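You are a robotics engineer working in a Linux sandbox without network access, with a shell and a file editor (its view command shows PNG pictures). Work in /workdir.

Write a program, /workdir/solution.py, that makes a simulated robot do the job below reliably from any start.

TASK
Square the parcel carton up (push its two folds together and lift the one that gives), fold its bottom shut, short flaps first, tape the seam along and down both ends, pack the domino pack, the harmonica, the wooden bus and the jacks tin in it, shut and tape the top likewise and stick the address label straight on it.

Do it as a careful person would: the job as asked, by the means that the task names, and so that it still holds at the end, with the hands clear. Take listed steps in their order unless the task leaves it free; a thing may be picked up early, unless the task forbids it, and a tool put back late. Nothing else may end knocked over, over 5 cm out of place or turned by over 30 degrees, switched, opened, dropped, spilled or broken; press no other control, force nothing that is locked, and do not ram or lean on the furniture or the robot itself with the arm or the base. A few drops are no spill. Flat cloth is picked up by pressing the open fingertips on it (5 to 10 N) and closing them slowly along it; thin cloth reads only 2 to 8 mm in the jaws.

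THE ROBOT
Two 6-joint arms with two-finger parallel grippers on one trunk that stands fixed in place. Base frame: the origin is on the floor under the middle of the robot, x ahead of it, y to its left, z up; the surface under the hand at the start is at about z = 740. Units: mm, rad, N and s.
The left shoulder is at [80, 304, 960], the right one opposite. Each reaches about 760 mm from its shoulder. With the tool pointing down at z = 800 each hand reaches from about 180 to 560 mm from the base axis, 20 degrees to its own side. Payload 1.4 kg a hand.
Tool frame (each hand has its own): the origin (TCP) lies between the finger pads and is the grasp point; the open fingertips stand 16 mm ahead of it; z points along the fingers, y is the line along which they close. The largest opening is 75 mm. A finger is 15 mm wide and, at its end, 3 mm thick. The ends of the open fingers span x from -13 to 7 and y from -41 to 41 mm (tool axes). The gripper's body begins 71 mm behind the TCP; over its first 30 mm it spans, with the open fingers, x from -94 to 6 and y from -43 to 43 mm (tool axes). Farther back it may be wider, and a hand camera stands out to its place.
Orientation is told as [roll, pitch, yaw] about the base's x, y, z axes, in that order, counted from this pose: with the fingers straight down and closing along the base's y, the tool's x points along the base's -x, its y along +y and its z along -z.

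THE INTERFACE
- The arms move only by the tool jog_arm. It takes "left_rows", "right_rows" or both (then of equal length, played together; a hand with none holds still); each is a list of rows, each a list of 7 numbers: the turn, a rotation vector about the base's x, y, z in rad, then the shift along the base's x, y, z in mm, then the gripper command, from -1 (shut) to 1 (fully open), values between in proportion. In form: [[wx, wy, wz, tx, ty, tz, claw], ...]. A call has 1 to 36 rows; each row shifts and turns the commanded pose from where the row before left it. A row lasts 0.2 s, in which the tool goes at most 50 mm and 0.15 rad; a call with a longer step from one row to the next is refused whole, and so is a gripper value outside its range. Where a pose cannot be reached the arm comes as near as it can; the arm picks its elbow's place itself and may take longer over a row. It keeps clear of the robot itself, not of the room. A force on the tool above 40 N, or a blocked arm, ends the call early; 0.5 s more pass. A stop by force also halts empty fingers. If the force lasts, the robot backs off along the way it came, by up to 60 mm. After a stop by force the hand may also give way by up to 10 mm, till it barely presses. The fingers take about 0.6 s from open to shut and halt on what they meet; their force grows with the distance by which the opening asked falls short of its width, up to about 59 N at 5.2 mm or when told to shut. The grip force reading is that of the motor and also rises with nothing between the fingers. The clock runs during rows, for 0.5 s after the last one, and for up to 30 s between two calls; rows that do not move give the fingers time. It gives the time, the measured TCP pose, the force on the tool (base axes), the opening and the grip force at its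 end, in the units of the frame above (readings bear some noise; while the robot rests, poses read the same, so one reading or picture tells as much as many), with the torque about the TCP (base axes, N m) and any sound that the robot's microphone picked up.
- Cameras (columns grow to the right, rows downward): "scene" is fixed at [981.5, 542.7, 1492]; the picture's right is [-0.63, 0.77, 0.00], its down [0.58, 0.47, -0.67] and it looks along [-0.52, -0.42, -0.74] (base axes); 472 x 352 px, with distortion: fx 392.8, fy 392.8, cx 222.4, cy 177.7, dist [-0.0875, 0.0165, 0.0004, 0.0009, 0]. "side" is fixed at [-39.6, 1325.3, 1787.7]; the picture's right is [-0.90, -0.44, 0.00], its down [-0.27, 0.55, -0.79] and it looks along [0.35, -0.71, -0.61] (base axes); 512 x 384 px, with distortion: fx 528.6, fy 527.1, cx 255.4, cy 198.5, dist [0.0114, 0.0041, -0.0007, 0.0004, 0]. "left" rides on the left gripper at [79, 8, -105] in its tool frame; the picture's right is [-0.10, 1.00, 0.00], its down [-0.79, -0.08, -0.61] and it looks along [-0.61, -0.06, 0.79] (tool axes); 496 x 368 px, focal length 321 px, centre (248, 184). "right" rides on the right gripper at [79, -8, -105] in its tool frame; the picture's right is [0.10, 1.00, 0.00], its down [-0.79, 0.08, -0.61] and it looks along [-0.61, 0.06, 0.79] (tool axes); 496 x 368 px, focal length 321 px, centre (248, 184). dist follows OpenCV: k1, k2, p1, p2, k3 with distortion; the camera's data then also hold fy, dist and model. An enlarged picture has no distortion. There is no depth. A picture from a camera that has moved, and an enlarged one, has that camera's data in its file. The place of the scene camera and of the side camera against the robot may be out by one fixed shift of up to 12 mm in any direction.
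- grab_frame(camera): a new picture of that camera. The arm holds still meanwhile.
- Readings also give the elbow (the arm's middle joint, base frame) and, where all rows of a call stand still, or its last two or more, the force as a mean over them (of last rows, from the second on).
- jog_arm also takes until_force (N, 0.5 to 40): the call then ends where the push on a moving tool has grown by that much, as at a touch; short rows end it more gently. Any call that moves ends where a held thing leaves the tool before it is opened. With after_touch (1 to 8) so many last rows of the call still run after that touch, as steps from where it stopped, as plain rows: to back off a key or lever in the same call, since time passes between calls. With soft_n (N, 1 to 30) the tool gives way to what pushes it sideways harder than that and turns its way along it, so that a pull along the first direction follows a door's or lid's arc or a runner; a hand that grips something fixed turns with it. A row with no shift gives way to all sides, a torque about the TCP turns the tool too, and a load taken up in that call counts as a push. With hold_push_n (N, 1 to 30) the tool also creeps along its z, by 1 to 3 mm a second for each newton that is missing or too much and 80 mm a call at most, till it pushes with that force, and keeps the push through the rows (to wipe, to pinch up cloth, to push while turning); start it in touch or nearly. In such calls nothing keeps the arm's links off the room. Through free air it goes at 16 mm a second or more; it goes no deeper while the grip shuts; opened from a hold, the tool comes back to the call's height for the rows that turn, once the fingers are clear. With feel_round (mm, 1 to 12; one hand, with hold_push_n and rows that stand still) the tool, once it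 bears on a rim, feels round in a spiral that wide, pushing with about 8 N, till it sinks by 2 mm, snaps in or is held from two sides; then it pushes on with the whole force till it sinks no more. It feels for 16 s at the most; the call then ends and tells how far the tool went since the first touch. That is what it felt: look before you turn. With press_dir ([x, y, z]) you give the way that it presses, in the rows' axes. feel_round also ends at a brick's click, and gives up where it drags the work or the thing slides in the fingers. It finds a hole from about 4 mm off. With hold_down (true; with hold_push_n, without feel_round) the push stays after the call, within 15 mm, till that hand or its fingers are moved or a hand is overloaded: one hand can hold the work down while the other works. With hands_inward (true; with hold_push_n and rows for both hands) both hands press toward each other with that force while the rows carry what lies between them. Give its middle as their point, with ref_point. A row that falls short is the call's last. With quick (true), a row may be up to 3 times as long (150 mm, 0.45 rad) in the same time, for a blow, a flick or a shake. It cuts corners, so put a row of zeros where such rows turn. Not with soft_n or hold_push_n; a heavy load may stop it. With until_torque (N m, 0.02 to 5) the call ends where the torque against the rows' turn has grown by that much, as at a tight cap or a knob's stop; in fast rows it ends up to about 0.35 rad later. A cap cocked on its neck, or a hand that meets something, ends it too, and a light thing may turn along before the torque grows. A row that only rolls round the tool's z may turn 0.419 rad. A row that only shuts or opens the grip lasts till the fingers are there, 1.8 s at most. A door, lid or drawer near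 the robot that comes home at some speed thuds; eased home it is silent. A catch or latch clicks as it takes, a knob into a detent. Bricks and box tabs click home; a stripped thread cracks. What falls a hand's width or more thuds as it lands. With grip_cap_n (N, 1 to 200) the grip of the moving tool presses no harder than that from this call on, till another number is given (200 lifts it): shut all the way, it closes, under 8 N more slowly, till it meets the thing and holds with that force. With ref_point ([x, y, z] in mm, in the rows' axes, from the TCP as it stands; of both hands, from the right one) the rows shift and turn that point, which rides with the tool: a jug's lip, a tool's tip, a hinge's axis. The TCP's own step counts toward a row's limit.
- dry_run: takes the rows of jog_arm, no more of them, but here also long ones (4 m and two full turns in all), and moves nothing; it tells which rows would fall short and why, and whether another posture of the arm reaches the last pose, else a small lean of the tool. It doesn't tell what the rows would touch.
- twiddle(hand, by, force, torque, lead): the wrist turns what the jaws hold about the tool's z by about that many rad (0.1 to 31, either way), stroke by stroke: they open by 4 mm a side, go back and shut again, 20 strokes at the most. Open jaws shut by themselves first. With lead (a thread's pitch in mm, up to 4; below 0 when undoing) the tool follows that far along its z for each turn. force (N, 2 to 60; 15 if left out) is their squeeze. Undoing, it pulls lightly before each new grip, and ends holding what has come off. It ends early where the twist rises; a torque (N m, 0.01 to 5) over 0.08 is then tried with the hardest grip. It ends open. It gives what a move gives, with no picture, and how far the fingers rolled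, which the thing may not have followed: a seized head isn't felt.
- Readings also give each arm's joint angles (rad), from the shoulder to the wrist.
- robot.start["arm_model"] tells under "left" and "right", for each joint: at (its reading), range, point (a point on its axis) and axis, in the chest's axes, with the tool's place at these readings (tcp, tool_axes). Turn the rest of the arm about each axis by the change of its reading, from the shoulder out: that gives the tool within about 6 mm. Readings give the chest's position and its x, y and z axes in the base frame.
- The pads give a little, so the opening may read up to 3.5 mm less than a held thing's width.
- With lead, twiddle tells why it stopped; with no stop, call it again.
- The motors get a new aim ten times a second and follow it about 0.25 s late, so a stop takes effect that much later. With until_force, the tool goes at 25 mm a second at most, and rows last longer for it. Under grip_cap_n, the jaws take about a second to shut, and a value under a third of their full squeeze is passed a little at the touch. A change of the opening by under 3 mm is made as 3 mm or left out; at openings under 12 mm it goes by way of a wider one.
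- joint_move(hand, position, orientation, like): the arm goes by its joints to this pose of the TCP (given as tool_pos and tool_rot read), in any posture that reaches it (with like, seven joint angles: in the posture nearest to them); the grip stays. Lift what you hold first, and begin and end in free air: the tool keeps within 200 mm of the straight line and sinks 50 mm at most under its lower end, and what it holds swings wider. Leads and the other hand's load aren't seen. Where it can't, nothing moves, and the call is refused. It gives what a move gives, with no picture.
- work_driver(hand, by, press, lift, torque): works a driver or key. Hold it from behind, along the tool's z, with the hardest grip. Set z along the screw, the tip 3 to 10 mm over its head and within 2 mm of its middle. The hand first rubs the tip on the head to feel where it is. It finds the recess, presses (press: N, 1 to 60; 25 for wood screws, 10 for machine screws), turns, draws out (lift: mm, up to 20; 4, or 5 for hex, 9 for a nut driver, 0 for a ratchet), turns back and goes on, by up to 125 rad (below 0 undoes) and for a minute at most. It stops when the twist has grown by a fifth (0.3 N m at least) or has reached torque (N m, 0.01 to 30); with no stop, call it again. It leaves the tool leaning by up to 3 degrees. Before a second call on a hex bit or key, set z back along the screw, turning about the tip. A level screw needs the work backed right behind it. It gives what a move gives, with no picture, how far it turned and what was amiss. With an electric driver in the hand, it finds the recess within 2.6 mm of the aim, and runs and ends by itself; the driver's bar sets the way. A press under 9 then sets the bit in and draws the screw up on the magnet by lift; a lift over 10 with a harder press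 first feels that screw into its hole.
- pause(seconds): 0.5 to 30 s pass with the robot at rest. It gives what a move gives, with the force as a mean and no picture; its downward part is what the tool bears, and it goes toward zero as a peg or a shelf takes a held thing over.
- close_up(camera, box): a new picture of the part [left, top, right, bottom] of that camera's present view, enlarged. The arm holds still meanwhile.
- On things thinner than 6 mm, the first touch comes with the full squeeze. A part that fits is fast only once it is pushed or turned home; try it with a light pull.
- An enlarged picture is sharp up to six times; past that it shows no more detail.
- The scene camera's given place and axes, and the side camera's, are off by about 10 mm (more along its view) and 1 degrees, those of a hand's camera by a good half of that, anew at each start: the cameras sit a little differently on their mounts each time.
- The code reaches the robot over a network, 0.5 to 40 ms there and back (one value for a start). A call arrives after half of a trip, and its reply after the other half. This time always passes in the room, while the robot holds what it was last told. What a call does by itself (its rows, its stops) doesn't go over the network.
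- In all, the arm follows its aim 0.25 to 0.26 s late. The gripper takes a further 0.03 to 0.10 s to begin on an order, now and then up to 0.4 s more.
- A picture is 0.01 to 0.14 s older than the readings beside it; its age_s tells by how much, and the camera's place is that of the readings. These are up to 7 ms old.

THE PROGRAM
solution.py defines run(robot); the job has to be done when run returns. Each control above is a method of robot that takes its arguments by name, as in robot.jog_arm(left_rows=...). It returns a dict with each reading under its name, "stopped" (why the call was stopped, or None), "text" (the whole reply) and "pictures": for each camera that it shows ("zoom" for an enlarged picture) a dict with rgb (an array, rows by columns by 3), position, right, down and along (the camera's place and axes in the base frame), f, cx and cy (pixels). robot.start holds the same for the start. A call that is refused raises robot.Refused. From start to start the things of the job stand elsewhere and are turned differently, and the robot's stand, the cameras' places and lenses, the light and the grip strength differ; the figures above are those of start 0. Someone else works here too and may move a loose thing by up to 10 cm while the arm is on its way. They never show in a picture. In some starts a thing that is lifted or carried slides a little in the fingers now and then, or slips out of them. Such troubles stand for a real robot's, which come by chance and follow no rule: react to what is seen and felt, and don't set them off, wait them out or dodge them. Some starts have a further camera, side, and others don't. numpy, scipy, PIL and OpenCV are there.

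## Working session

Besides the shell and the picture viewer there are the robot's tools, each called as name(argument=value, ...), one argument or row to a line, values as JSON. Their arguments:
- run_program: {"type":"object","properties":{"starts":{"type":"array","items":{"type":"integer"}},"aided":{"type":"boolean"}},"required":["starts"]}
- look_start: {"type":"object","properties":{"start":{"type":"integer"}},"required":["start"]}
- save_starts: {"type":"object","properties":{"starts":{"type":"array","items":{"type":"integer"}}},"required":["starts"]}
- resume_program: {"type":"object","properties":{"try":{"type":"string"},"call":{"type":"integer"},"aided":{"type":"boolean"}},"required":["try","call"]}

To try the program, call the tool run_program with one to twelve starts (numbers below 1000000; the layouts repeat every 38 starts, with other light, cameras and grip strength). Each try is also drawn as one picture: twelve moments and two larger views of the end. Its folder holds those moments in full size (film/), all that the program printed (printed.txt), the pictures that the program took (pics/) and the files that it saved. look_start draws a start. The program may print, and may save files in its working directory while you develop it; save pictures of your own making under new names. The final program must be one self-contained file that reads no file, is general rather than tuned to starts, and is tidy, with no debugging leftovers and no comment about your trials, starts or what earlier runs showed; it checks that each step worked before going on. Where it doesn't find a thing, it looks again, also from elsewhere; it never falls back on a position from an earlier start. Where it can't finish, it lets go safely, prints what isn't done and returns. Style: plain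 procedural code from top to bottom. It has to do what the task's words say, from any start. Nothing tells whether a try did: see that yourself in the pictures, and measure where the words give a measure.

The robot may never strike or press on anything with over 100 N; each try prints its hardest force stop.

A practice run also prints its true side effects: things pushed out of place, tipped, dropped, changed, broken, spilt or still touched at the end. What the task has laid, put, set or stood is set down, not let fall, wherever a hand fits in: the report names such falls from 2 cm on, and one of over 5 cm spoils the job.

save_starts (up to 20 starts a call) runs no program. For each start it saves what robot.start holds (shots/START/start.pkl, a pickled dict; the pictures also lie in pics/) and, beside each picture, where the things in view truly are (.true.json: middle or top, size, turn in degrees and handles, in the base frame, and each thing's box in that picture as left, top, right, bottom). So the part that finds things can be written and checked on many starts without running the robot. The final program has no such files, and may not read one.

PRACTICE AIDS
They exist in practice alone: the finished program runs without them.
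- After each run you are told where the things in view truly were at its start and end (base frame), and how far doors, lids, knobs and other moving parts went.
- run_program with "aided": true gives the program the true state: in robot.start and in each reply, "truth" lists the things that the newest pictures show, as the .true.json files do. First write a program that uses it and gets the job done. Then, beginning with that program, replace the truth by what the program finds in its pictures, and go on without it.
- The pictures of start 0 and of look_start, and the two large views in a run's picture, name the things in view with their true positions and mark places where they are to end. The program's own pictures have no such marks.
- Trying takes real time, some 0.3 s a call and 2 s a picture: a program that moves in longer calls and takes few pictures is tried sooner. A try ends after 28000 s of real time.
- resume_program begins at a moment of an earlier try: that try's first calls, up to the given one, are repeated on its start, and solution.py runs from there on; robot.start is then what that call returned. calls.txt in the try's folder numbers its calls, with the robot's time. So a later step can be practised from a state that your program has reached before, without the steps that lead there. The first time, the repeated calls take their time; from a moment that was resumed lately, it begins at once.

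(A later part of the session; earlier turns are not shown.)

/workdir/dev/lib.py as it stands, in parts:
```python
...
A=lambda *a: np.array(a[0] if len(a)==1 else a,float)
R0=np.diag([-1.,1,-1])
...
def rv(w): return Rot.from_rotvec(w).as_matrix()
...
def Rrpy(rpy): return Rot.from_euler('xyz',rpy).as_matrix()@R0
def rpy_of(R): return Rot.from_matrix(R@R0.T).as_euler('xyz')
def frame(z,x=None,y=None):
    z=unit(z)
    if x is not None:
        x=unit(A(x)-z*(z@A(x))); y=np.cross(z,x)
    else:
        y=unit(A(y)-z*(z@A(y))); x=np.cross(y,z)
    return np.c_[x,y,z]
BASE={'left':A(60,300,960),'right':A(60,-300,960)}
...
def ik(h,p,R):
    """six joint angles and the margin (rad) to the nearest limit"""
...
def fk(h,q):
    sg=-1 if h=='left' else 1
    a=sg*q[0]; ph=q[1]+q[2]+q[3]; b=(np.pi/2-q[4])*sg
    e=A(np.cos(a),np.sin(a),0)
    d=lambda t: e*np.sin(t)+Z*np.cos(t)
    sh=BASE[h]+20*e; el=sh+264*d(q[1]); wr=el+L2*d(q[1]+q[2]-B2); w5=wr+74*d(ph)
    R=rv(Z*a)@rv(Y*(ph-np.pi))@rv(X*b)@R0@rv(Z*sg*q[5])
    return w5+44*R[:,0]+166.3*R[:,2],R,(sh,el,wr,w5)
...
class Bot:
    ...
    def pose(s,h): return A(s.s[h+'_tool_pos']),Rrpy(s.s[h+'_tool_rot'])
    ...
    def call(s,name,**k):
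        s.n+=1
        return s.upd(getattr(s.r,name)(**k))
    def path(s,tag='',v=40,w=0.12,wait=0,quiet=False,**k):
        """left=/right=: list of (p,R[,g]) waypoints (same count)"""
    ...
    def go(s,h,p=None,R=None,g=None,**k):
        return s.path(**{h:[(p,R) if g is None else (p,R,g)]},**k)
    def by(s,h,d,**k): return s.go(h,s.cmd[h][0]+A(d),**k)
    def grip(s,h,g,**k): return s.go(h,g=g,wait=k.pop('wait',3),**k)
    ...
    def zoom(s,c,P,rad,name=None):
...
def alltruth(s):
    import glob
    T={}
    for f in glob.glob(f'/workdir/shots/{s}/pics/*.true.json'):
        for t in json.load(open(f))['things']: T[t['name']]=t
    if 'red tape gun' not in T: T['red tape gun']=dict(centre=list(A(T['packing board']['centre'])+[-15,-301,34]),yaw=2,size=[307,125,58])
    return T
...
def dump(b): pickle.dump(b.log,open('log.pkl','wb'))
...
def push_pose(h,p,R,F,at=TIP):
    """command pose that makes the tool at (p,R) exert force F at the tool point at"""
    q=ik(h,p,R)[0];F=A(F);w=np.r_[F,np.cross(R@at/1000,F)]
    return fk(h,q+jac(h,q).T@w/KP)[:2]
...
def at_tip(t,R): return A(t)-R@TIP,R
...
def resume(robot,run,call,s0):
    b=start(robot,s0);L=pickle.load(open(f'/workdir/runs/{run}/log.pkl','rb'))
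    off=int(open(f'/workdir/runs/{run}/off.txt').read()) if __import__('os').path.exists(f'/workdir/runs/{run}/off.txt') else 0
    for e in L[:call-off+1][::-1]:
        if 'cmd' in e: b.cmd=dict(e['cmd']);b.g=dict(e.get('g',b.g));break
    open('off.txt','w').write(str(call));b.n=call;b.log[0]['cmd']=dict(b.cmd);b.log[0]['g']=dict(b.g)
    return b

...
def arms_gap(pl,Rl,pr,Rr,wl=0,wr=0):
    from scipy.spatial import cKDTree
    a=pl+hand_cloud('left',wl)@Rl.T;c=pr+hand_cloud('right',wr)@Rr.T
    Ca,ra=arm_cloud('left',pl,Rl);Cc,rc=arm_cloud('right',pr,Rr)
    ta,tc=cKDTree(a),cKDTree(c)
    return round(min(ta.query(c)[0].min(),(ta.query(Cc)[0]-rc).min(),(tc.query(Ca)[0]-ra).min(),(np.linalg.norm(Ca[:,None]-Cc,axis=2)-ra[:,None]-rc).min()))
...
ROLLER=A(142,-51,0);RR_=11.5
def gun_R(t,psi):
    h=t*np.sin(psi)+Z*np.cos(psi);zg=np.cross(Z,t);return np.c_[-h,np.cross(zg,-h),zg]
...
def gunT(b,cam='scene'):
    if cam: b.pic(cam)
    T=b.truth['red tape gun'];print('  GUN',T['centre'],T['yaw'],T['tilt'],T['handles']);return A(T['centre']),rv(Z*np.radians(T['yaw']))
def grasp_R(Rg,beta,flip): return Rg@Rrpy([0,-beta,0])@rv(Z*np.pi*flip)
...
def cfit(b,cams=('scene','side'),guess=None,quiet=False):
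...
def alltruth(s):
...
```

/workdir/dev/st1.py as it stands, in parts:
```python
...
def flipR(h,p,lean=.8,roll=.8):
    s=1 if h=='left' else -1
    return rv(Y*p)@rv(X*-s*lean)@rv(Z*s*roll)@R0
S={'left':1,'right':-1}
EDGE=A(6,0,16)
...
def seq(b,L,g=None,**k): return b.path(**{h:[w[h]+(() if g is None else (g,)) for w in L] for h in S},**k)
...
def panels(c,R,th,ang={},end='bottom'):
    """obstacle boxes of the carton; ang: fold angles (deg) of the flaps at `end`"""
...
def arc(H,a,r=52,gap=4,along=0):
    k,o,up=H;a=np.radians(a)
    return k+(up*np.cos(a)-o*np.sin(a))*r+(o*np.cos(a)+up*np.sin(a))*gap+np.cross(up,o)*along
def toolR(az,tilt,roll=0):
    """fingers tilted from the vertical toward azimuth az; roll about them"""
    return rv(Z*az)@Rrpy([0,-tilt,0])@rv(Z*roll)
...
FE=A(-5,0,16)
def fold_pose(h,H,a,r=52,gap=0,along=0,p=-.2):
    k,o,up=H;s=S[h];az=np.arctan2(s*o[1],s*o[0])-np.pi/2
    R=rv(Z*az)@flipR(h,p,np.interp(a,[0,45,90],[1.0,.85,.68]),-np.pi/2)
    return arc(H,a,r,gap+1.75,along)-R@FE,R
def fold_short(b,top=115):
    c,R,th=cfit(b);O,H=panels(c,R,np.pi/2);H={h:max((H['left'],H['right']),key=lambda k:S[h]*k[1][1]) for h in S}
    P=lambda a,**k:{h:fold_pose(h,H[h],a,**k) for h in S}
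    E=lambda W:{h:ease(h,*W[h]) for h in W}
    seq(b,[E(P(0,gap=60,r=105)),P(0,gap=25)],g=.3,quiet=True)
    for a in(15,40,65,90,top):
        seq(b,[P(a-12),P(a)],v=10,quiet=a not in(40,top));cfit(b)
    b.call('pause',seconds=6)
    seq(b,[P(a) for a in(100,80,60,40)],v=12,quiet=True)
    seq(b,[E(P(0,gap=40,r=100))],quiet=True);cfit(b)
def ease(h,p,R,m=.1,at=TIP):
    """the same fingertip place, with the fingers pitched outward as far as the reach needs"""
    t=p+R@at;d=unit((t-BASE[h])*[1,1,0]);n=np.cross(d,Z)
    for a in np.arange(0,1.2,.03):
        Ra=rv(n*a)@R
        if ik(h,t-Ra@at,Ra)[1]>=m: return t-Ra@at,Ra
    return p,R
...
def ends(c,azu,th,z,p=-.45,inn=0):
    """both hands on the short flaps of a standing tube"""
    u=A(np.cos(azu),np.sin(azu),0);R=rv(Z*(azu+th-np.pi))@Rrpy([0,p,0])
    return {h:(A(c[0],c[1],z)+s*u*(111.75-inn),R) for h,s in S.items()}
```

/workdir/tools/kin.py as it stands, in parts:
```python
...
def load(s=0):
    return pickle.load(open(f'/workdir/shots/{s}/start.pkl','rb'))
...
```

resume_program(
  try="046_start30",
  call=28,
  aided=true,
)

```text
start 30: the program ran to its end; ended at 106 s after 39 calls; force stops 0; side effects: none; picture: runs/047_start30/film.png
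truly, at the start (base frame, mm): parcel carton middle [455.0, 105.0, 751.0], turned -90.0 degrees; domino pack middle [321.0, 433.0, 763.0], turned -67.0 degrees; parcel carton inside top [415.0, 105.0, 827.0], turned -90.0 degrees; harmonica middle [335.0, 315.0, 759.0], turned -93.0 degrees; wooden bus middle [419.0, -409.0, 764.0], turned 57.0 degrees; jacks tin middle [406.0, 328.0, 763.0], turned -79.0 degrees; address label middle [523.0, 340.0, 824.0], turned -90.0 degrees; parcel carton back bottom flap middle [371.0, -45.0, 760.0], turned to 0.0 degrees (shut 90.0, open 0.0); parcel carton right bottom flap middle [375.0, -80.0, 753.0], turned to -0.0 degrees (shut 90.0, open 0.0); parcel carton front bottom flap middle [371.0, 105.0, 751.0], turned to 0.0 degrees (shut 90.0, open 0.0); parcel carton back wall middle [455.0, -45.0, 760.0], turned to 178.0 degrees (shut 90.0, open 0.0); parcel carton left bottom flap middle [375.0, 140.0, 757.0], turned to 0.0 degrees (shut 90.0, open 0.0); parcel carton right wall middle [455.0, -80.0, 753.0], turned to 2.0 degrees (shut 90.0, open 0.0); packing board middle [455.0, 30.0, 744.0], turned -90.0 degrees; parcel carton left wall middle [455.0, 140.0, 757.0], turned to 2.0 degrees (shut 90.0, open 0.0); parcel carton back top flap middle [539.0, -45.0, 760.0], turned to 0.0 degrees (shut 90.0, open 0.0)
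truly, at the end (base frame, mm): parcel carton middle [355.0, 29.0, 870.0], turned -108.0 degrees; domino pack middle [321.0, 433.0, 763.0], turned -68.0 degrees; parcel carton inside top [428.0, 5.0, 910.0], turned -108.0 degrees; harmonica middle [335.0, 315.0, 759.0], turned -93.0 degrees; wooden bus middle [419.0, -409.0, 764.0], turned 57.0 degrees; jacks tin middle [406.0, 328.0, 763.0], turned -79.0 degrees; address label middle [523.0, 340.0, 824.0], turned -90.0 degrees; parcel carton left bottom flap middle [461.0, 106.0, 950.0], turned to 1.1 degrees (shut 90.0, open 0.0); parcel carton right bottom flap middle [391.0, -106.0, 950.0], turned to -1.2 degrees (shut 90.0, open 0.0); parcel carton left wall middle [462.0, 107.0, 870.0], turned to 86.4 degrees (shut 90.0, open 0.0); parcel carton right wall middle [392.0, -106.0, 870.0], turned to 86.4 degrees (shut 90.0, open 0.0); parcel carton front bottom flap middle [355.0, 29.0, 954.0], turned to -0.0 degrees (shut 90.0, open 0.0); parcel carton back bottom flap middle [500.0, -29.0, 954.0], turned to -3.9 degrees (shut 90.0, open 0.0); parcel carton left top flap middle [462.0, 107.0, 791.0], turned to 0.0 degrees (shut 90.0, open 0.0); parcel carton back wall middle [498.0, -28.0, 870.0], turned to 93.6 degrees (shut 90.0, open 0.0); parcel carton right top flap middle [391.0, -106.0, 791.0], turned to 0.0 degrees (shut 90.0, open 0.0)
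truly, parts that move: parcel carton back bottom flap turns from 90 (shut) to 0 (open) degrees: 0 at the start, -8.1 to 2.7 on the way, -3.9 at the end; parcel carton right bottom flap turns from 90 (shut) to 0 (open) degrees: -0 at the start, -2.6 to 1.5 on the way, -1.2 at the end; parcel carton front bottom flap turns from 90 (shut) to 0 (open) degrees: 0 at the start, 0 to 0 on the way, -0 at the end; parcel carton back wall turns from 90 (shut) to 0 (open) degrees: 178 at the start, 45 to 178 on the way, 93.6 at the end; parcel carton left bottom flap turns from 90 (shut) to 0 (open) degrees: 0 at the start, 0 to 7.6 on the way, 1.1 at the end; parcel carton right wall turns from 90 (shut) to 0 (open) degrees: 2 at the start, 2 to 135 on the way, 86.4 at the end; parcel carton left wall turns from 90 (shut) to 0 (open) degrees: 2 at the start, 2 to 135 on the way, 86.4 at the end; parcel carton back top flap turns from 90 (shut) to 0 (open) degrees: 0 at the start, 0 to 1 on the way, 0.9 at the end
  CARTON [422.9  -1.5 870.4] u [27. 96.  0.] w [   0.    0. -100.] th 78.7 e1 Kb=-4 Kt=1 fb=-0 lb=0 rb=1 rt=0
[31] t=55.1      l [452.6 106.2 973.6] err [-0.4  0.   1.6] [-0.3  0.4  0.5] F [ 1.5 -1.1  1.7] w 45.5 0.0
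    r [ 392.4 -110.2  972.4] err [-0.4 -1.1  0.4] [-0.4  0.5 -0. ] F [0.4 0.7 1.2] w 45.5 0.0
  CARTON [422.8  -1.5 870.3] u [27. 96. -0.] w [  -0.    0. -100.] th 78.7 e1 Kb=-4 fb=-0 lb=0 lt=0 rb=1 rt=0
[34] t=57.1      l [454.  107.7 972.6] err [1.  1.5 0.6] [-0.2  0.2  0.6] F [-0.7  1.  -0.2] w 2.6 54.2
    r [ 391.7 -111.3  971.3] err [-1.1 -2.2 -0.7] [-0.4  0.3 -0.2] F [1.3 1.5 0.3] w 2.6 53.8
  CARTON [425.6   2.7 871.3] u [27. 96.  1.] w [   0.    1. -100.] th 76.6 e1 Kb=-4 fb=-0 lb=2 lt=0 rb=-2 rt=0
  CARTON [424.4   3.  873.4] u [53. 85.  1.] w [   2.   -0. -100.] th 131.8 e1 Kb=-4 fb=-0 lb=3 lt=0 rb=-1 rt=0
  CARTON [423.5   4.  872.8] u [32. 95. -0.] w [   0.   -0. -100.] th 86.9 e1 Kb=-4 fb=-0 lb=3 lt=0 rb=-2 rt=0
  CARTON [423.5   3.  870.3] u [31. 95.  0.] w [  -0.    0. -100.] th 86.6 e1 Kb=-4 fb=-0 lb=1 lt=0 rb=-1 rt=0
  CARTON [423.5   3.  870.3] u [31. 95.  0.] w [  -0.    0. -100.] th 86.6 e1 Kb=-4 fb=-0 lb=1 lt=0 rb=-1 rt=0
  CARTON [421.    3.  872.6] u [49. 87. -1.] w [   1.   -2. -100.] th 135.0 e1 Kb=-4 fb=-0 lb=8 lt=0 rb=-0 rt=0
  CARTON [427.2   2.2 872.2] u [31. 95. -2.] w [  -1.   -2. -100.] th 86.4 e1 Kb=-4 fb=-0 lb=4 lt=0 rb=-3 rt=0
  CARTON [426.6   0.5 870.3] u [31. 95.  0.] w [   0.   -0. -100.] th 86.4 e1 Kb=-4 fb=-0 lb=1 lt=0 rb=-1 rt=0
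  CARTON [426.6   0.5 870.3] u [31. 95.  0.] w [   0.   -0. -100.] th 86.4 e1 Kb=-4 fb=-0 lb=1 lt=0 rb=-1 rt=0
64
  CARTON [426.6   0.5 870.3] u [31. 95.  0.] w [   0.   -0. -100.] th 86.4 e1 Kb=-4 fb=-0 lb=1 lt=0 rb=-1 rt=0
   UNREACH left [ 485.3  180.9 1020.7] [0.0, 0.87, 0.59, 1.97, 0.59, -2.16] -0.44
[67] t=106.4  SHORT     l [ 480.7  172.9 1020.9] err [ 6.4 25.3 53.2] [ 2.7  2.4 10.6] F [-3.4 -1.6 -1.4] w 48.8 0.0
    r [ 369.  -174.2 1021.7] err [ -8.2 -28.1  54.1] [ 0.2  1.4 -6.8] F [-0.1 -0.8 -0.1] w 48.5 0.1
    ! left hand out of reach, approached as far as the arm can: row 14 (row 14: joint 4 at its end (1 is at the shoulder); short by 5.0 
rm can: row 14 (row 14: joint 4 at its end (1 is at the shoulder); short by 5.0 mm and 0.087 rad)
```

```bash
cd /workdir
cat > dev/mock.py <<'E'
"""offline reach check: runs solution.py on an ideal robot that begins at the resumed state; carton pose stays"""
import sys,re,os,importlib.util;sys.path.insert(0,'/workdir/dev')
import lib,st1,pickle,numpy as np
from lib import *
src=open('/workdir/solution.py').read();run,call=re.search(r"resume\(robot,'(\w+)',(\d+)",src).groups();call=int(call)
L=pickle.load(open(f'/workdir/runs/{run}/log.pkl','rb'));off=int(open(f'/workdir/runs/{run}/off.txt').read()) if os.path.exists(f'/workdir/runs/{run}/off.txt') else 0
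L=L[:call-off+1];S0=dict([e for e in L if 'left_tool_pos' in e][-1]);T={}
for e in L[-4:]: T.update({t['name']:t for t in e.get('truth') or []})
S0.update(truth=list(T.values()),text='',stopped=None)
class M:
    start=S0
    def __getattr__(s,n):
        def f(**k):
            r=dict(S0);P={}
            for h in BASE:
                p,R=A(S0[h+'_tool_pos']),Rrpy(S0[h+'_tool_rot']);P[h]=[(p,R)]
                for row in k.get(h+'_rows',[]): p=p+row[3:6];R=rv(row[:3])@R;P[h].append((p,R))
                if n=='joint_move' and k['hand']==h: p,R=A(k['position']),Rrpy(k['orientation'])
                S0[h+'_tool_pos']=p;S0[h+'_tool_rot']=rpy_of(R)
                m=min(ik(h,*w)[1] for w in P[h])
                if m<.04 and len(P[h])>1: print('  MARGIN',h,round(m,2),P[h][-1][0],file=sys.stderr)
            if n=='jog_arm':
                N=max(len(P[h]) for h in P);g=min(arms_gap(*P['left'][min(i,len(P['left'])-1)],*P['right'][min(i,len(P['right'])-1)]) for i in range(N))
                if g<45: print('  GAP',g,P['left'][-1][0],P['right'][-1][0],file=sys.stderr)
            r=dict(S0);im=dict(rgb=np.zeros((9,9,3),'u1'));r['pictures']={c:im for c in('scene','side','left','right','zoom')};return r
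        return f
os.chdir('/tmp');G={};exec(src,G);sys.stdout=open('/tmp/mock.txt','w');G['run'](M());print('mock ok',file=sys.stderr)
E
python - <<'E'
s=open('dev/st1.py').read()
s=s.replace("def fold_pose(h,H,a,r=52,gap=0,along=0,p=-.2)","def fold_pose(h,H,a,r=52,gap=0,along=0,p=-.45)")
s=s.replace("E(P(0,gap=60,r=105))","E(P(0,gap=45,r=90))").replace("E(P(0,gap=40,r=100))","E(P(0,gap=20,r=95))")
open('dev/st1.py','w').write(s)
E
cat > solution.py <<'E'
import sys;sys.path.insert(0,'/workdir/dev')
from st1 import *
def run(robot):
    b=resume(robot,'047_start30',64,30)
    fold_short(b)
    dump(b)
E
python dev/mock.py
```

```text
  MARGIN left -0.11 [473.9 148.  968.4]
  MARGIN left -0.02 [461.4 111.3 967.8]
mock ok
```

```bash
cd /workdir; python - <<'E'
s=open('dev/st1.py').read()
s=s.replace("def fold_pose(h,H,a,r=52,gap=0,along=0,p=-.45)","def fold_pose(h,H,a,r=52,gap=0,along=0,p=0)")
s+='''def true_up(b,to=(420,0),back=92):
    c,R,th=cfit(b);az=np.arctan2(R[1,0],R[0,0]);E=lambda W:{h:ease(h,*W[h]) for h in W};r=np.radians
    seq(b,[E(ends(c,az,th,1025,-.55)),ends(c,az,th,972,-.55)],g=.2,quiet=True)
    seq(b,[ends(c,az,th,972,-.55)],g=-1,wait=5,quiet=True)
    seq(b,[ends(to,r(78-(t-90)*.3),r(t),974,-.55) for t in np.linspace(90,132,4)],v=15,w=.08,quiet=True);b.call('pause',seconds=8);cfit(b)
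    seq(b,[ends(to,r(90-(t-90)*.55),r(t),973,-.55) for t in np.linspace(130,back,4)],v=15,w=.08,quiet=True);cfit(b)
    seq(b,[ends(to,r(90),r(back),973,-.55)],g=.2,wait=5,quiet=True)
    seq(b,[E(ends(to,r(90),r(back),1025,-.55))],quiet=True)
'''
open('dev/st1.py','w').write(s)
E
cat > solution.py <<'E'
import sys;sys.path.insert(0,'/workdir/dev')
from st1 import *
def run(robot):
    b=resume(robot,'046_start30',28,30)
    true_up(b);print(b.n)
    fold_short(b)
    dump(b)
E
python dev/mock.py
```

```text
  MARGIN left -0.45 [465.5 150.1 968.1]
  MARGIN left -0.15 [455.1 112.8 967.6]
mock ok
```

resume_program(
  try="046_start30",
  call=28,
  aided=true,
)

```text
start 30: the program ran to its end; ended at 94 s after 36 calls; force stops 0; side effects: none; picture: runs/048_start30/film.png
truly, at the start (base frame, mm): parcel carton middle [455.0, 105.0, 751.0], turned -90.0 degrees; domino pack middle [321.0, 433.0, 763.0], turned -67.0 degrees; parcel carton inside top [415.0, 105.0, 827.0], turned -90.0 degrees; harmonica middle [335.0, 315.0, 759.0], turned -93.0 degrees; wooden bus middle [419.0, -409.0, 764.0], turned 57.0 degrees; jacks tin middle [406.0, 328.0, 763.0], turned -79.0 degrees; address label middle [523.0, 340.0, 824.0], turned -90.0 degrees; parcel carton back bottom flap middle [371.0, -45.0, 760.0], turned to 0.0 degrees (shut 90.0, open 0.0); parcel carton right bottom flap middle [375.0, -80.0, 753.0], turned to -0.0 degrees (shut 90.0, open 0.0); parcel carton front bottom flap middle [371.0, 105.0, 751.0], turned to 0.0 degrees (shut 90.0, open 0.0); parcel carton back wall middle [455.0, -45.0, 760.0], turned to 178.0 degrees (shut 90.0, open 0.0); parcel carton left bottom flap middle [375.0, 140.0, 757.0], turned to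 0.0 degrees (shut 90.0, open 0.0); parcel carton right wall middle [455.0, -80.0, 753.0], turned to 2.0 degrees (shut 90.0, open 0.0); packing board middle [455.0, 30.0, 744.0], turned -90.0 degrees; parcel carton left wall middle [455.0, 140.0, 757.0], turned to 2.0 degrees (shut 90.0, open 0.0); parcel carton back top flap middle [539.0, -45.0, 760.0], turned to 0.0 degrees (shut 90.0, open 0.0)
truly, at the end (base frame, mm): parcel carton middle [349.0, 11.0, 870.0], turned -91.0 degrees; domino pack middle [321.0, 433.0, 763.0], turned -68.0 degrees; harmonica middle [335.0, 315.0, 759.0], turned -93.0 degrees; wooden bus middle [419.0, -409.0, 764.0], turned 57.0 degrees; jacks tin middle [406.0, 328.0, 763.0], turned -79.0 degrees; address label middle [523.0, 340.0, 824.0], turned -90.0 degrees; parcel carton left bottom flap middle [426.0, 82.0, 926.0], turned to 69.5 degrees (shut 90.0, open 0.0); parcel carton right bottom flap middle [426.0, -71.0, 927.0], turned to 66.7 degrees (shut 90.0, open 0.0); parcel carton left wall middle [428.0, 118.0, 870.0], turned to 87.4 degrees (shut 90.0, open 0.0); parcel carton right wall middle [424.0, -106.0, 870.0], turned to 87.4 degrees (shut 90.0, open 0.0); parcel carton front bottom flap middle [349.0, 11.0, 954.0], turned to -0.0 degrees (shut 90.0, open 0.0); parcel carton back bottom flap middle [505.0, 1.0, 954.0], turned to -3.9 degrees (shut 90.0, open 0.0); parcel carton back wall middle [502.0, 1.0, 870.0], turned to 92.6 degrees (shut 90.0, open 0.0); parcel carton left top flap middle [428.0, 118.0, 791.0], turned to 0.0 degrees (shut 90.0, open 0.0); parcel carton right top flap middle [424.0, -106.0, 791.0], turned to 0.0 degrees (shut 90.0, open 0.0); red tape gun middle [439.0, -271.0, 778.0], turned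 2.0 degrees
truly, parts that move: parcel carton back bottom flap turns from 90 (shut) to 0 (open) degrees: 0 at the start, -3.9 to 0 on the way, -3.9 at the end; parcel carton right bottom flap turns from 90 (shut) to 0 (open) degrees: -0 at the start, -2.3 to 113.7 on the way, 66.7 at the end; parcel carton front bottom flap turns from 90 (shut) to 0 (open) degrees: 0 at the start, 0 to 0 on the way, -0 at the end; parcel carton back wall turns from 90 (shut) to 0 (open) degrees: 178 at the start, 50.8 to 178 on the way, 92.6 at the end; parcel carton left bottom flap turns from 90 (shut) to 0 (open) degrees: 0 at the start, 0 to 118.1 on the way, 69.5 at the end; parcel carton right wall turns from 90 (shut) to 0 (open) degrees: 2 at the start, 2 to 129.2 on the way, 87.4 at the end; parcel carton left wall turns from 90 (shut) to 0 (open) degrees: 2 at the start, 2 to 129.2 on the way, 87.4 at the end; parcel carton back top flap turns from 90 (shut) to 0 (open) degrees: 0 at the start, 0 to 0.9 on the way, 0.9 at the end
  CARTON [422.9  -1.5 870.4] u [27. 96.  0.] w [   0.    0. -100.] th 78.7 e1 Kb=-4 Kt=1 fb=-0 lb=0 rb=1 rt=0
  CARTON [421.5   3.6 873. ] u [41. 91.  0.] w [   3.   -1. -100.] th 129.1 e2 Kb=-4 Kt=1 fb=-0 lb=3 lt=0 rb=-1 rt=0
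  CARTON [424.    4.5 873.2] u [  3. 100.  -1.] w [   3.   -1. -100.] th 90.9 e1 Kb=-4 fb=-0 lb=3 lt=0 rb=-1 rt=0
41
  CARTON [426.    4.2 870.3] u [  2. 100.  -0.] w [   0.   -0. -100.] th 89.8 e1 Kb=-4 fb=-0 lb=1 lt=0 rb=-1 rt=0
  CARTON [426.    3.5 870.3] u [  2. 100.   0.] w [  -0.    0. -100.] th 88.2 e1 Kb=-4 fb=-0 lb=10 lt=0 rb=10 rt=0
[48] t=80.0      l [427.4 109.  956.6] err [-0.3  9.7 -2.2] [2.  0.1 0.5] F [-0.4  6.6  1.4] w 48.5 0.0
    r [423.3 -97.8 957. ] err [-1.  -6.9 -1.8] [-1.1 -0.2 -0.5] F [-2.1 -5.5  1.5] w 48.5 0.1
  CARTON [426.    3.5 870.3] u [  2. 100.   0.] w [  -0.    0. -100.] th 88.1 e1 Kb=-4 fb=-0 lb=34 lt=0 rb=32 rt=0
  CARTON [426.    3.5 870.3] u [  2. 100.   0.] w [  -0.    0. -100.] th 88.1 e1 Kb=-4 fb=-0 lb=66 lt=0 rb=62 rt=0
  CARTON [425.8   5.8 870.3] u [  2. 100.   0.] w [   0.    0. -100.] th 87.4 e1 Kb=-4 fb=-0 lb=97 lt=0 rb=93 rt=0
[57] t=84.0      l [427.6  77.2 906.4] err [ 0.2 -4.8  6.2] [-1.8 -0.1 -0.2] F [-0.6 -1.6  3. ] w 48.5 0.1
    r [426.5 -66.9 905.1] err [1.9 6.7 4.9] [ 2.2 -1.1  0. ] F [-0.7  0.9  4. ] w 48.5 0.1
  CARTON [425.8   5.8 870.3] u [  2. 100.   0.] w [   0.    0. -100.] th 87.4 e1 Kb=-4 fb=-0 lb=117 lt=0 rb=113 rt=0
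  CARTON [425.8   6.  870.3] u [  2. 100.   0.] w [   0.    0. -100.] th 87.4 e1 Kb=-4 fb=-0 lb=70 lt=0 rb=67 rt=0
```

```bash
cd /workdir
tail -1 runs/048_start30/calls.txt
cat >> dev/st1.py <<'E'
def on_back(c,az,z,gam=.7):
    """right hand on the long flap that is at the back when the long way has azimuth az=pi/2"""
    u=A(np.cos(az),np.sin(az),0);v=np.cross(u,Z)
    return A(c[0],c[1],z)+76.75*v,frame(u*np.sin(gam)-Z*np.cos(gam),y=-v)
def turn(b,to=(420,-65),az1=.12):
    c,R,th=cfit(b);az=np.arctan2(R[1,0],R[0,0]);z=c[2]+45.5+60
    p,Rt=on_back(c,az,z)
    b.path(left=[([300,330,1000],R0),(None,None)],right=[ease('right',p-Rt[:,2]*60+Z*15,Rt)+(.1,),(p,Rt)],quiet=True);b.grip('right',-1,wait=4,quiet=True)
    b.path(right=[on_back(c[:2]*(1-f)+A(to)*f,az*(1-f)+az1*f,z+1) for f in np.linspace(0,1,6)],v=20,w=.1,quiet=True)
    b.grip('right',.1,quiet=True);p,Rt=b.cmd['right'];b.go('right',p-Rt[:,2]*60-Rt[:,1]*0,quiet=True)
def fold_long(b):
    c,R,th=cfit(b);O,H=panels(c,R,np.pi/2);H={h:max((H['front'],H['back']),key=lambda k:S[h]*k[1][1]) for h in S}
    P=lambda a,c=None,**k:{h:fold_pose(h,H[h],a if h=='left' or c is None else c,r=k.get('r',50),gap=k.get('gap',0)) for h in S}
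    E=lambda W:{h:ease(h,*W[h]) for h in W}
    seq(b,[E(P(0,gap=45,r=90)),P(0,gap=25)],g=.3,quiet=True)
    seq(b,[P(a) for a in(0,15,30,45,55)],v=10);cfit(b)
    seq(b,[P(45,a) for a in(70,85,100)],v=10);b.call('pause',seconds=5);cfit(b)
    seq(b,[P(45,70),P(45),P(70,40),P(85,40),P(100,40)],v=10);b.call('pause',seconds=5);cfit(b)
    seq(b,[P(70,40),P(40),E(P(0,gap=20,r=95))],v=15,quiet=True);cfit(b)
def hold(b,c,t,top,a=70,F=14,w=.4):
    """left fingers on both long flaps, a mm from the middle along t"""
    R=toolR(np.arctan2(-t[1],-t[0]),.7);P=A(c[0],c[1],top)+t*a
    b.path(left=[(P+Z*75-R@EDGE,R,w),(P-R@EDGE,R)],v=15,quiet=True)
    b.go('left',*push_pose('left',P-R@EDGE,R,[0,0,-F],EDGE),v=5,wait=2)
BETA=.5;GG=A(-48,-21,-4)
def take_gun(b):
    c,Rg=gunT(b);R=grasp_R(Rg,BETA,0);p=c+Rg@GG
    b.path(right=[(p+[0,0,170],R,.4),(p+[0,0,70],R),(p,R)],quiet=True);b.grip('right',-1,wait=5,quiet=True)
    b.by('right',[0,0,60],v=15)
def gun_at(P,t,psi):
    Rg=gun_R(t,psi);return A(P)+Rg@(GG-ROLLER),grasp_R(Rg,BETA,0)
def roller(b):
    p,R=b.pose('right');return p+R@Rrpy([0,-BETA,0]).T@(ROLLER-GG)
def jpath(h,a,c,n=8):
    qa,qc=ik(h,*a)[0],ik(h,*c)[0]
    return [fk(h,qa+(qc-qa)*i/n)[:2] for i in range(1,n+1)]
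E
cat > solution.py <<'E'
import sys;sys.path.insert(0,'/workdir/dev')
from st1 import *
def run(robot):
    b=resume(robot,'048_start30',64,30)
    turn(b);print(b.n)
    fold_long(b);print(b.n)
    c,R,th=cfit(b);t=-R[:,0]*np.sign(R[0,0]);top=c[2]+47.3
    b.go('right',[330,-300,1000],R0,quiet=True)
    hold(b,c,t,top);cfit(b);print(b.n)
    take_gun(b)
    P=A(c[0],c[1],top-45)-t*(125+30);side=np.cross(Z,t)
    b.by('right',[0,0,180],quiet=True)
    b.path(right=jpath('right',b.cmd['right'],gun_at(P+side*120+Z*60,t,.3))+[gun_at(P+Z*30,t,.25),gun_at(P,t,.25)]);gunT(b);print(roller(b),P);cfit(b)
    b.zoom('side',P,130,'a');b.zoom('scene',P,130,'b')
    dump(b)
E
python - <<'E'
s=open('dev/mock.py').read()
s=s.replace("S0.update(truth","T['red tape gun']=dict(alltruth(int(run.split('start')[1]))['red tape gun'],name='red tape gun',tilt=0,handles=0)\nS0.update(truth")
open('dev/mock.py','w').write(s)
E
python - <<'E'
import sys;sys.path.insert(0,'/workdir/dev')
from st1 import *
print([round(ik('right',*on_back((426-6*f,6-71*f),1.55-1.43*f,976))[1],2) for f in(0,.5,1)])
c=A(420,-65,870.3);az=.12;R=rv(Z*az)@np.c_[X,-Y,-Z];O,H=panels(c,R,np.pi/2);H={h:max((H['front'],H['back']),key=lambda k:S[h]*k[1][1]) for h in S}
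for a,d in((0,0),(55,55),(45,100),(100,40)):
    W={'left':fold_pose('left',H['left'],a,50),'right':fold_pose('right',H['right'],d,50)}
    print(a,d,[round(ik(h,*W[h])[1],2) for h in S],arms_gap(*W['left'],*W['right'],48,48))
print([ik(h,*ease(h,*fold_pose(h,H[h],0,90,45)))[1] for h in S])
t=-R[:,0];Rt=toolR(az,.7);print(ik('left',c+t*70+Z*47-Rt@EDGE,Rt))
P=c+Z*2-t*155;side=np.cross(Z,t)
for Q in(P+side*120+Z*60,P+Z*30,P): print(Q,ik('right',*gun_at(Q,t,.25)))
E
```

```text
64 93.8 s grab_frame
[np.float64(0.06), np.float64(0.93), np.float64(1.01)]
0 0 [np.float64(0.74), np.float64(0.22)] 157
55 55 [np.float64(0.95), np.float64(0.45)] 59
45 100 [np.float64(0.91), np.float64(0.56)] 55
100 40 [np.float64(0.92), np.float64(0.39)] 59
[np.float64(0.6732651469182503), np.float64(0.10275624675022943)]
(array([1.1, 0.6, 1.3, 0.9, 2.2, 1.1]), np.float64(0.5986696330801378))
[ 588.3 -165.6  932.3] (array([-0.1,  1.1,  0.2,  1.9,  0.5,  1.2]), np.float64(-0.7572881338916426))
[573.9 -46.4 902.3] (array([0.2, 1.1, 0.2, 1.5, 0.5, 1.7]), np.float64(-0.3410502091400347))
[573.9 -46.4 872.3] (array([0.2, 1.1, 0.4, 1.3, 0.5, 1.7]), np.float64(-0.09596227143456759))
```

```bash
cd /workdir; cat > /tmp/g.py <<'E'
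import sys;sys.path.insert(0,'/workdir/dev')
import st1
from st1 import *
def mm(c,az,beta):
    st1.BETA=beta;t=-A(np.cos(az),np.sin(az),0)
    return min(ik('right',*gun_at(A(c[0],c[1],top+z)+t*a,t,psi))[1] for top in(918,845) for a,z,psi in((-138,-42,.25),(-138,-15,.3),(-125,14,.6),(0,14,.7),(125,14,.7),(125,-42,.7),(130,-42,.42)))
for cx in(380,400,420,440):
  for cy in(-200,-150,-100,-50,0):
    r=max((mm((cx,cy),np.radians(az),beta),az,beta) for az in range(-20,30,3) for beta in(.3,.4,.5,.6,.7))
    print('%5.2f az%d b%.1f'%r,end=' | ')
  print(cx)
E
python /tmp/g.py
```

```text
 0.07 az-11 b0.5 |  0.17 az1 b0.7 |  0.18 az10 b0.4 |  0.18 az16 b0.3 |  0.10 az16 b0.6 | 380
 0.16 az-8 b0.7 |  0.16 az1 b0.7 |  0.16 az10 b0.5 |  0.12 az13 b0.3 |  0.09 az13 b0.5 | 400
 0.20 az-5 b0.7 |  0.19 az1 b0.3 |  0.18 az7 b0.3 |  0.10 az10 b0.3 | -0.02 az10 b0.4 | 420
 0.15 az-8 b0.3 |  0.14 az-2 b0.7 |  0.12 az1 b0.7 |  0.09 az7 b0.3 | -0.09 az7 b0.4 | 440
```

```bash
cd /workdir; python - <<'E'
s=open('solution.py').read()
s=s.replace("turn(b);","turn(b,(398,-95),.17);")
s=s.replace("P=A(c[0],c[1],top-45)-t*(125+30)","P=A(c[0],c[1],top-42)-t*(125+12)")
s=s.replace("gun_at(P+side*120+Z*60,t,.3))+[gun_at(P+Z*30,t,.25),gun_at(P,t,.25)]","gun_at(P+side*130+Z*30+t*30,t,.6))+[gun_at(P+side*60+Z*15,t,.35),gun_at(P,t,.25)]")
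open('solution.py','w').write(s)
import sys;sys.path.insert(0,'/workdir/dev')
from st1 import *
c=A(398,-95,870.3);az=.17;t=-A(np.cos(az),np.sin(az),0);side=np.cross(Z,t);P=A(c[0],c[1],876)-t*137
for w in(gun_at(P+side*130+Z*30+t*30,t,.6),gun_at(P+side*60+Z*15,t,.35),gun_at(P,t,.25),gun_at(P+Z*70+t*10,t,.8),gun_at(P+Z*25,t,.45)): print(ik('right',*w))
R=rv(Z*az)@np.c_[X,-Y,-Z];O,H=panels(c,R,np.pi/2);H={h:max((H['front'],H['back']),key=lambda k:S[h]*k[1][1]) for h in S}
for a,d in((0,0),(55,55),(45,100),(100,40)):
    W={'left':fold_pose('left',H['left'],a,50),'right':fold_pose('right',H['right'],d,50)}
    print(a,d,[round(ik(h,*W[h])[1],2) for h in S],arms_gap(*W['left'],*W['right'],48,48))
E
```

```text
(array([-0.2,  0.6,  1.2,  1.5,  0.4,  0.7]), np.float64(0.007638143614033366))
(array([-0. ,  0.8,  0.8,  1.5,  0.5,  1.2]), np.float64(0.033825064772672775))
(array([0.1, 0.8, 0.8, 1.3, 0.5, 1.5]), np.float64(0.2184168516961944))
(array([0.1, 0.1, 1.8, 0.4, 0.5, 1.5]), np.float64(0.42906414158364525))
(array([0.1, 0.5, 1.3, 1. , 0.5, 1.5]), np.float64(0.44804549832810003))
0 0 [np.float64(0.85), np.float64(0.04)] 157
55 55 [np.float64(1.04), np.float64(0.34)] 59
45 100 [np.float64(1.01), np.float64(0.5)] 55
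100 40 [np.float64(0.99), np.float64(0.27)] 59
```

```bash
cd /workdir; python - <<'E'
s=open('solution.py').read()
s=s.replace("gun_at(P+side*130+Z*30+t*30,t,.6))+[gun_at(P+side*60+Z*15,t,.35),gun_at(P,t,.25)]","gun_at(P+side*40+Z*85+t*10,t,.85))+[gun_at(P+Z*70,t,.75),gun_at(P+Z*25,t,.45),gun_at(P,t,.25)]")
open('solution.py','w').write(s)
s=open('dev/st1.py').read()
s=s.replace("def fold_pose(h,H,a,r=52,gap=0,along=0,p=0)","def fold_pose(h,H,a,r=52,gap=0,along=0,p=.3)")
s=s.replace("R=rv(Z*az)@flipR(h,p,np.interp(a,[0,45,90],[1.0,.85,.68]),-np.pi/2)","R=rv((o*np.cos(np.radians(a))+up*np.sin(np.radians(a)))*-s*p*max(0,1-a/60))@rv(Z*az)@flipR(h,0,np.interp(a,[0,45,90],[1.0,.85,.68]),-np.pi/2)")
open('dev/st1.py','w').write(s)
import sys;sys.path.insert(0,'/workdir/dev')
from st1 import *
c=A(398,-95,870.3);az=.17
R=rv(Z*az)@np.c_[X,-Y,-Z];O,H=panels(c,R,np.pi/2);H={h:max((H['front'],H['back']),key=lambda k:S[h]*k[1][1]) for h in S}
for a in(0,15,30,45): print([round(ik(h,*fold_pose(h,H[h],a,50))[1],2) for h in S])
E
```

```text
[np.float64(0.93), np.float64(0.12)]
[np.float64(1.0), np.float64(0.15)]
[np.float64(0.99), np.float64(0.24)]
[np.float64(1.0), np.float64(0.29)]
```

resume_program(
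  try="048_start30",
  call=64,
  aided=true,
)

```text
start 30: the program ran to its end; ended at 110 s after 10 calls; force stops 0; side effects: none; picture: runs/049_start30/film.png
truly, at the start (base frame, mm): parcel carton middle [455.0, 105.0, 751.0], turned -90.0 degrees; domino pack middle [321.0, 433.0, 763.0], turned -67.0 degrees; parcel carton inside top [415.0, 105.0, 827.0], turned -90.0 degrees; harmonica middle [335.0, 315.0, 759.0], turned -93.0 degrees; wooden bus middle [419.0, -409.0, 764.0], turned 57.0 degrees; jacks tin middle [406.0, 328.0, 763.0], turned -79.0 degrees; address label middle [523.0, 340.0, 824.0], turned -90.0 degrees; parcel carton back bottom flap middle [371.0, -45.0, 760.0], turned to 0.0 degrees (shut 90.0, open 0.0); parcel carton right bottom flap middle [375.0, -80.0, 753.0], turned to -0.0 degrees (shut 90.0, open 0.0); parcel carton front bottom flap middle [371.0, 105.0, 751.0], turned to 0.0 degrees (shut 90.0, open 0.0); parcel carton back wall middle [455.0, -45.0, 760.0], turned to 178.0 degrees (shut 90.0, open 0.0); parcel carton left bottom flap middle [375.0, 140.0, 757.0], turned to 0.0 degrees (shut 90.0, open 0.0); parcel carton right wall middle [455.0, -80.0, 753.0], turned to 2.0 degrees (shut 90.0, open 0.0); packing board middle [455.0, 30.0, 744.0], turned -90.0 degrees; parcel carton left wall middle [455.0, 140.0, 757.0], turned to 2.0 degrees (shut 90.0, open 0.0); parcel carton back top flap middle [539.0, -45.0, 760.0], turned to 0.0 degrees (shut 90.0, open 0.0)
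truly, at the end (base frame, mm): parcel carton middle [386.0, -18.0, 870.0], turned -171.0 degrees; domino pack middle [321.0, 433.0, 763.0], turned -68.0 degrees; parcel carton inside top [399.0, -94.0, 910.0], turned -171.0 degrees; harmonica middle [335.0, 315.0, 759.0], turned -93.0 degrees; wooden bus middle [419.0, -409.0, 764.0], turned 57.0 degrees; jacks tin middle [406.0, 328.0, 763.0], turned -79.0 degrees; address label middle [523.0, 340.0, 824.0], turned -90.0 degrees; parcel carton front bottom flap middle [386.0, -18.0, 954.0], turned to -0.0 degrees (shut 90.0, open 0.0); parcel carton back bottom flap middle [405.0, -172.0, 954.0], turned to -2.1 degrees (shut 90.0, open 0.0); parcel carton back wall middle [404.0, -171.0, 870.0], turned to 92.7 degrees (shut 90.0, open 0.0); parcel carton right bottom flap middle [320.0, -108.0, 927.0], turned to 66.5 degrees (shut 90.0, open 0.0); parcel carton left bottom flap middle [470.0, -81.0, 926.0], turned to 69.4 degrees (shut 90.0, open 0.0); parcel carton right wall middle [285.0, -113.0, 870.0], turned to 87.3 degrees (shut 90.0, open 0.0); parcel carton left wall middle [506.0, -76.0, 870.0], turned to 87.3 degrees (shut 90.0, open 0.0); parcel carton front top flap middle [386.0, -19.0, 787.0], turned to 1.3 degrees (shut 90.0, open 0.0); parcel carton back top flap middle [404.0, -171.0, 787.0], turned to -1.1 degrees (shut 90.0, open 0.0)
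truly, parts that move: parcel carton back bottom flap turns from 90 (shut) to 0 (open) degrees: 0 at the start, -3.9 to 2.2 on the way, -2.1 at the end; parcel carton right bottom flap turns from 90 (shut) to 0 (open) degrees: -0 at the start, -2.3 to 113.7 on the way, 66.5 at the end; parcel carton front bottom flap turns from 90 (shut) to 0 (open) degrees: 0 at the start, 0 to 0 on the way, -0 at the end; parcel carton back wall turns from 90 (shut) to 0 (open) degrees: 178 at the start, 50.8 to 178 on the way, 92.7 at the end; parcel carton left bottom flap turns from 90 (shut) to 0 (open) degrees: 0 at the start, 0 to 118.1 on the way, 69.4 at the end; parcel carton right wall turns from 90 (shut) to 0 (open) degrees: 2 at the start, 2 to 129.2 on the way, 87.3 at the end; parcel carton left wall turns from 90 (shut) to 0 (open) degrees: 2 at the start, 2 to 129.2 on the way, 87.3 at the end; parcel carton back top flap turns from 90 (shut) to 0 (open) degrees: 0 at the start, -1.5 to 0.9 on the way, -1.1 at the end
  CARTON [425.8   6.  870.3] u [  2. 100.   0.] w [   0.    0. -100.] th 87.4 e1 Kb=-4 fb=-0 lb=70 lt=0 rb=67 rt=0
71
  CARTON [395.2 -94.5 870.3] u [99. 16.  0.] w [   0.   -0. -100.] th 87.3 e1 Kb=-2 Kt=-1 fb=-0 lb=69 rb=66 rt=0
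   UNREACH right [ 416.8 -232.4 1010.2] [-0.16, 0.34, 1.5, 1.53, 0.56, -2.18] -0.12
   UNREACH right [ 413.6 -212.7  970.2] [-0.1, 0.3, 1.7, 1.27, 0.55, -2.07] -0.01
[74] t=109.7  SHORT     l [ 370.    45.  1009.3] err [-4.2 21.7 39.3] [0.3 0.3 0.4] F [-1.   1.2  0. ] w 48.5 0.1
    r [ 414.9 -230.5 1009.1] err [  1.3 -17.8  38.9] [-0.1  0.6 -3.6] F [-1.8  1.1 -0.6] w 48.8 0.1
    ! right hand out of reach, approached as far as the arm can: row 16 (row 16: joint 6 at its end (1 is at the shoulder); short by 4.0
arm can: row 16 (row 16: joint 6 at its end (1 is at the shoulder); short by 4.0 mm and 0.052 rad)
```

```bash
cd /workdir; cat >> dev/st1.py <<'E'
def tip_fold(h,H,a,r=50,gap=0,along=0):
    k,o,up=H;s=S[h];az=np.arctan2(s*o[1],s*o[0])-np.pi/2
    R=rv(Z*az)@rv(Y*-.3)@rv(X*-s*np.interp(a,[0,45,90],[.95,.8,.65]))@R0
    return at_tip(arc(H,a,r,gap+4,along),R)
def fold_long(b):
    c,R,th=cfit(b);O,H=panels(c,R,np.pi/2);H={h:max((H['front'],H['back']),key=lambda k:S[h]*k[1][1]) for h in S}
    P=lambda a,c=None,**k:{h:tip_fold(h,H[h],a if h=='left' or c is None else c,**k) for h in S}
    E=lambda W:{h:ease(h,*W[h]) for h in W}
    seq(b,[E(P(0,gap=45,r=90)),P(0,gap=25)],g=-1,quiet=True)
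    seq(b,[P(a) for a in(0,15,30,45,55)],v=10);cfit(b)
    seq(b,[P(45,a) for a in(70,85,102)],v=10);b.call('pause',seconds=5);cfit(b)
    seq(b,[P(45,70),P(45),P(70,40),P(85,40),P(102,40)],v=10);b.call('pause',seconds=5);cfit(b)
    seq(b,[P(70,40),P(40),E(P(0,gap=20,r=95))],v=15,quiet=True);cfit(b)
E
sed -i "s/resume(robot,'048_start30',64,30)/resume(robot,'049_start30',71,30)/; /turn(b,/d" solution.py; python dev/mock.py
```

```text
  GAP 12 [302.3 -99.1 909.3] [ 513.5  -72.3 1064.9]
mock ok
```

```bash
cd /workdir; python - <<'E'
s=open('dev/st1.py').read()
s=s.replace("def hold(b,c,t,top,a=70,F=14,w=.4)","def hold(b,c,t,top,a=72,F=14,w=1)").replace("R=toolR(np.arctan2(-t[1],-t[0]),.7);P","R=toolR(np.arctan2(-t[1],-t[0])-.6,.75);P")
open('dev/st1.py','w').write(s)
s=open('solution.py').read()
s=s.replace("gun_at(P+side*40+Z*85+t*10,t,.85))+[gun_at(P+Z*70,t,.75),","gun_at(P+side*30+Z*85+t*15,t,.7))+[gun_at(P+Z*70,t,.62),")
open('solution.py','w').write(s)
E
python dev/mock.py
```

```text
mock ok
```

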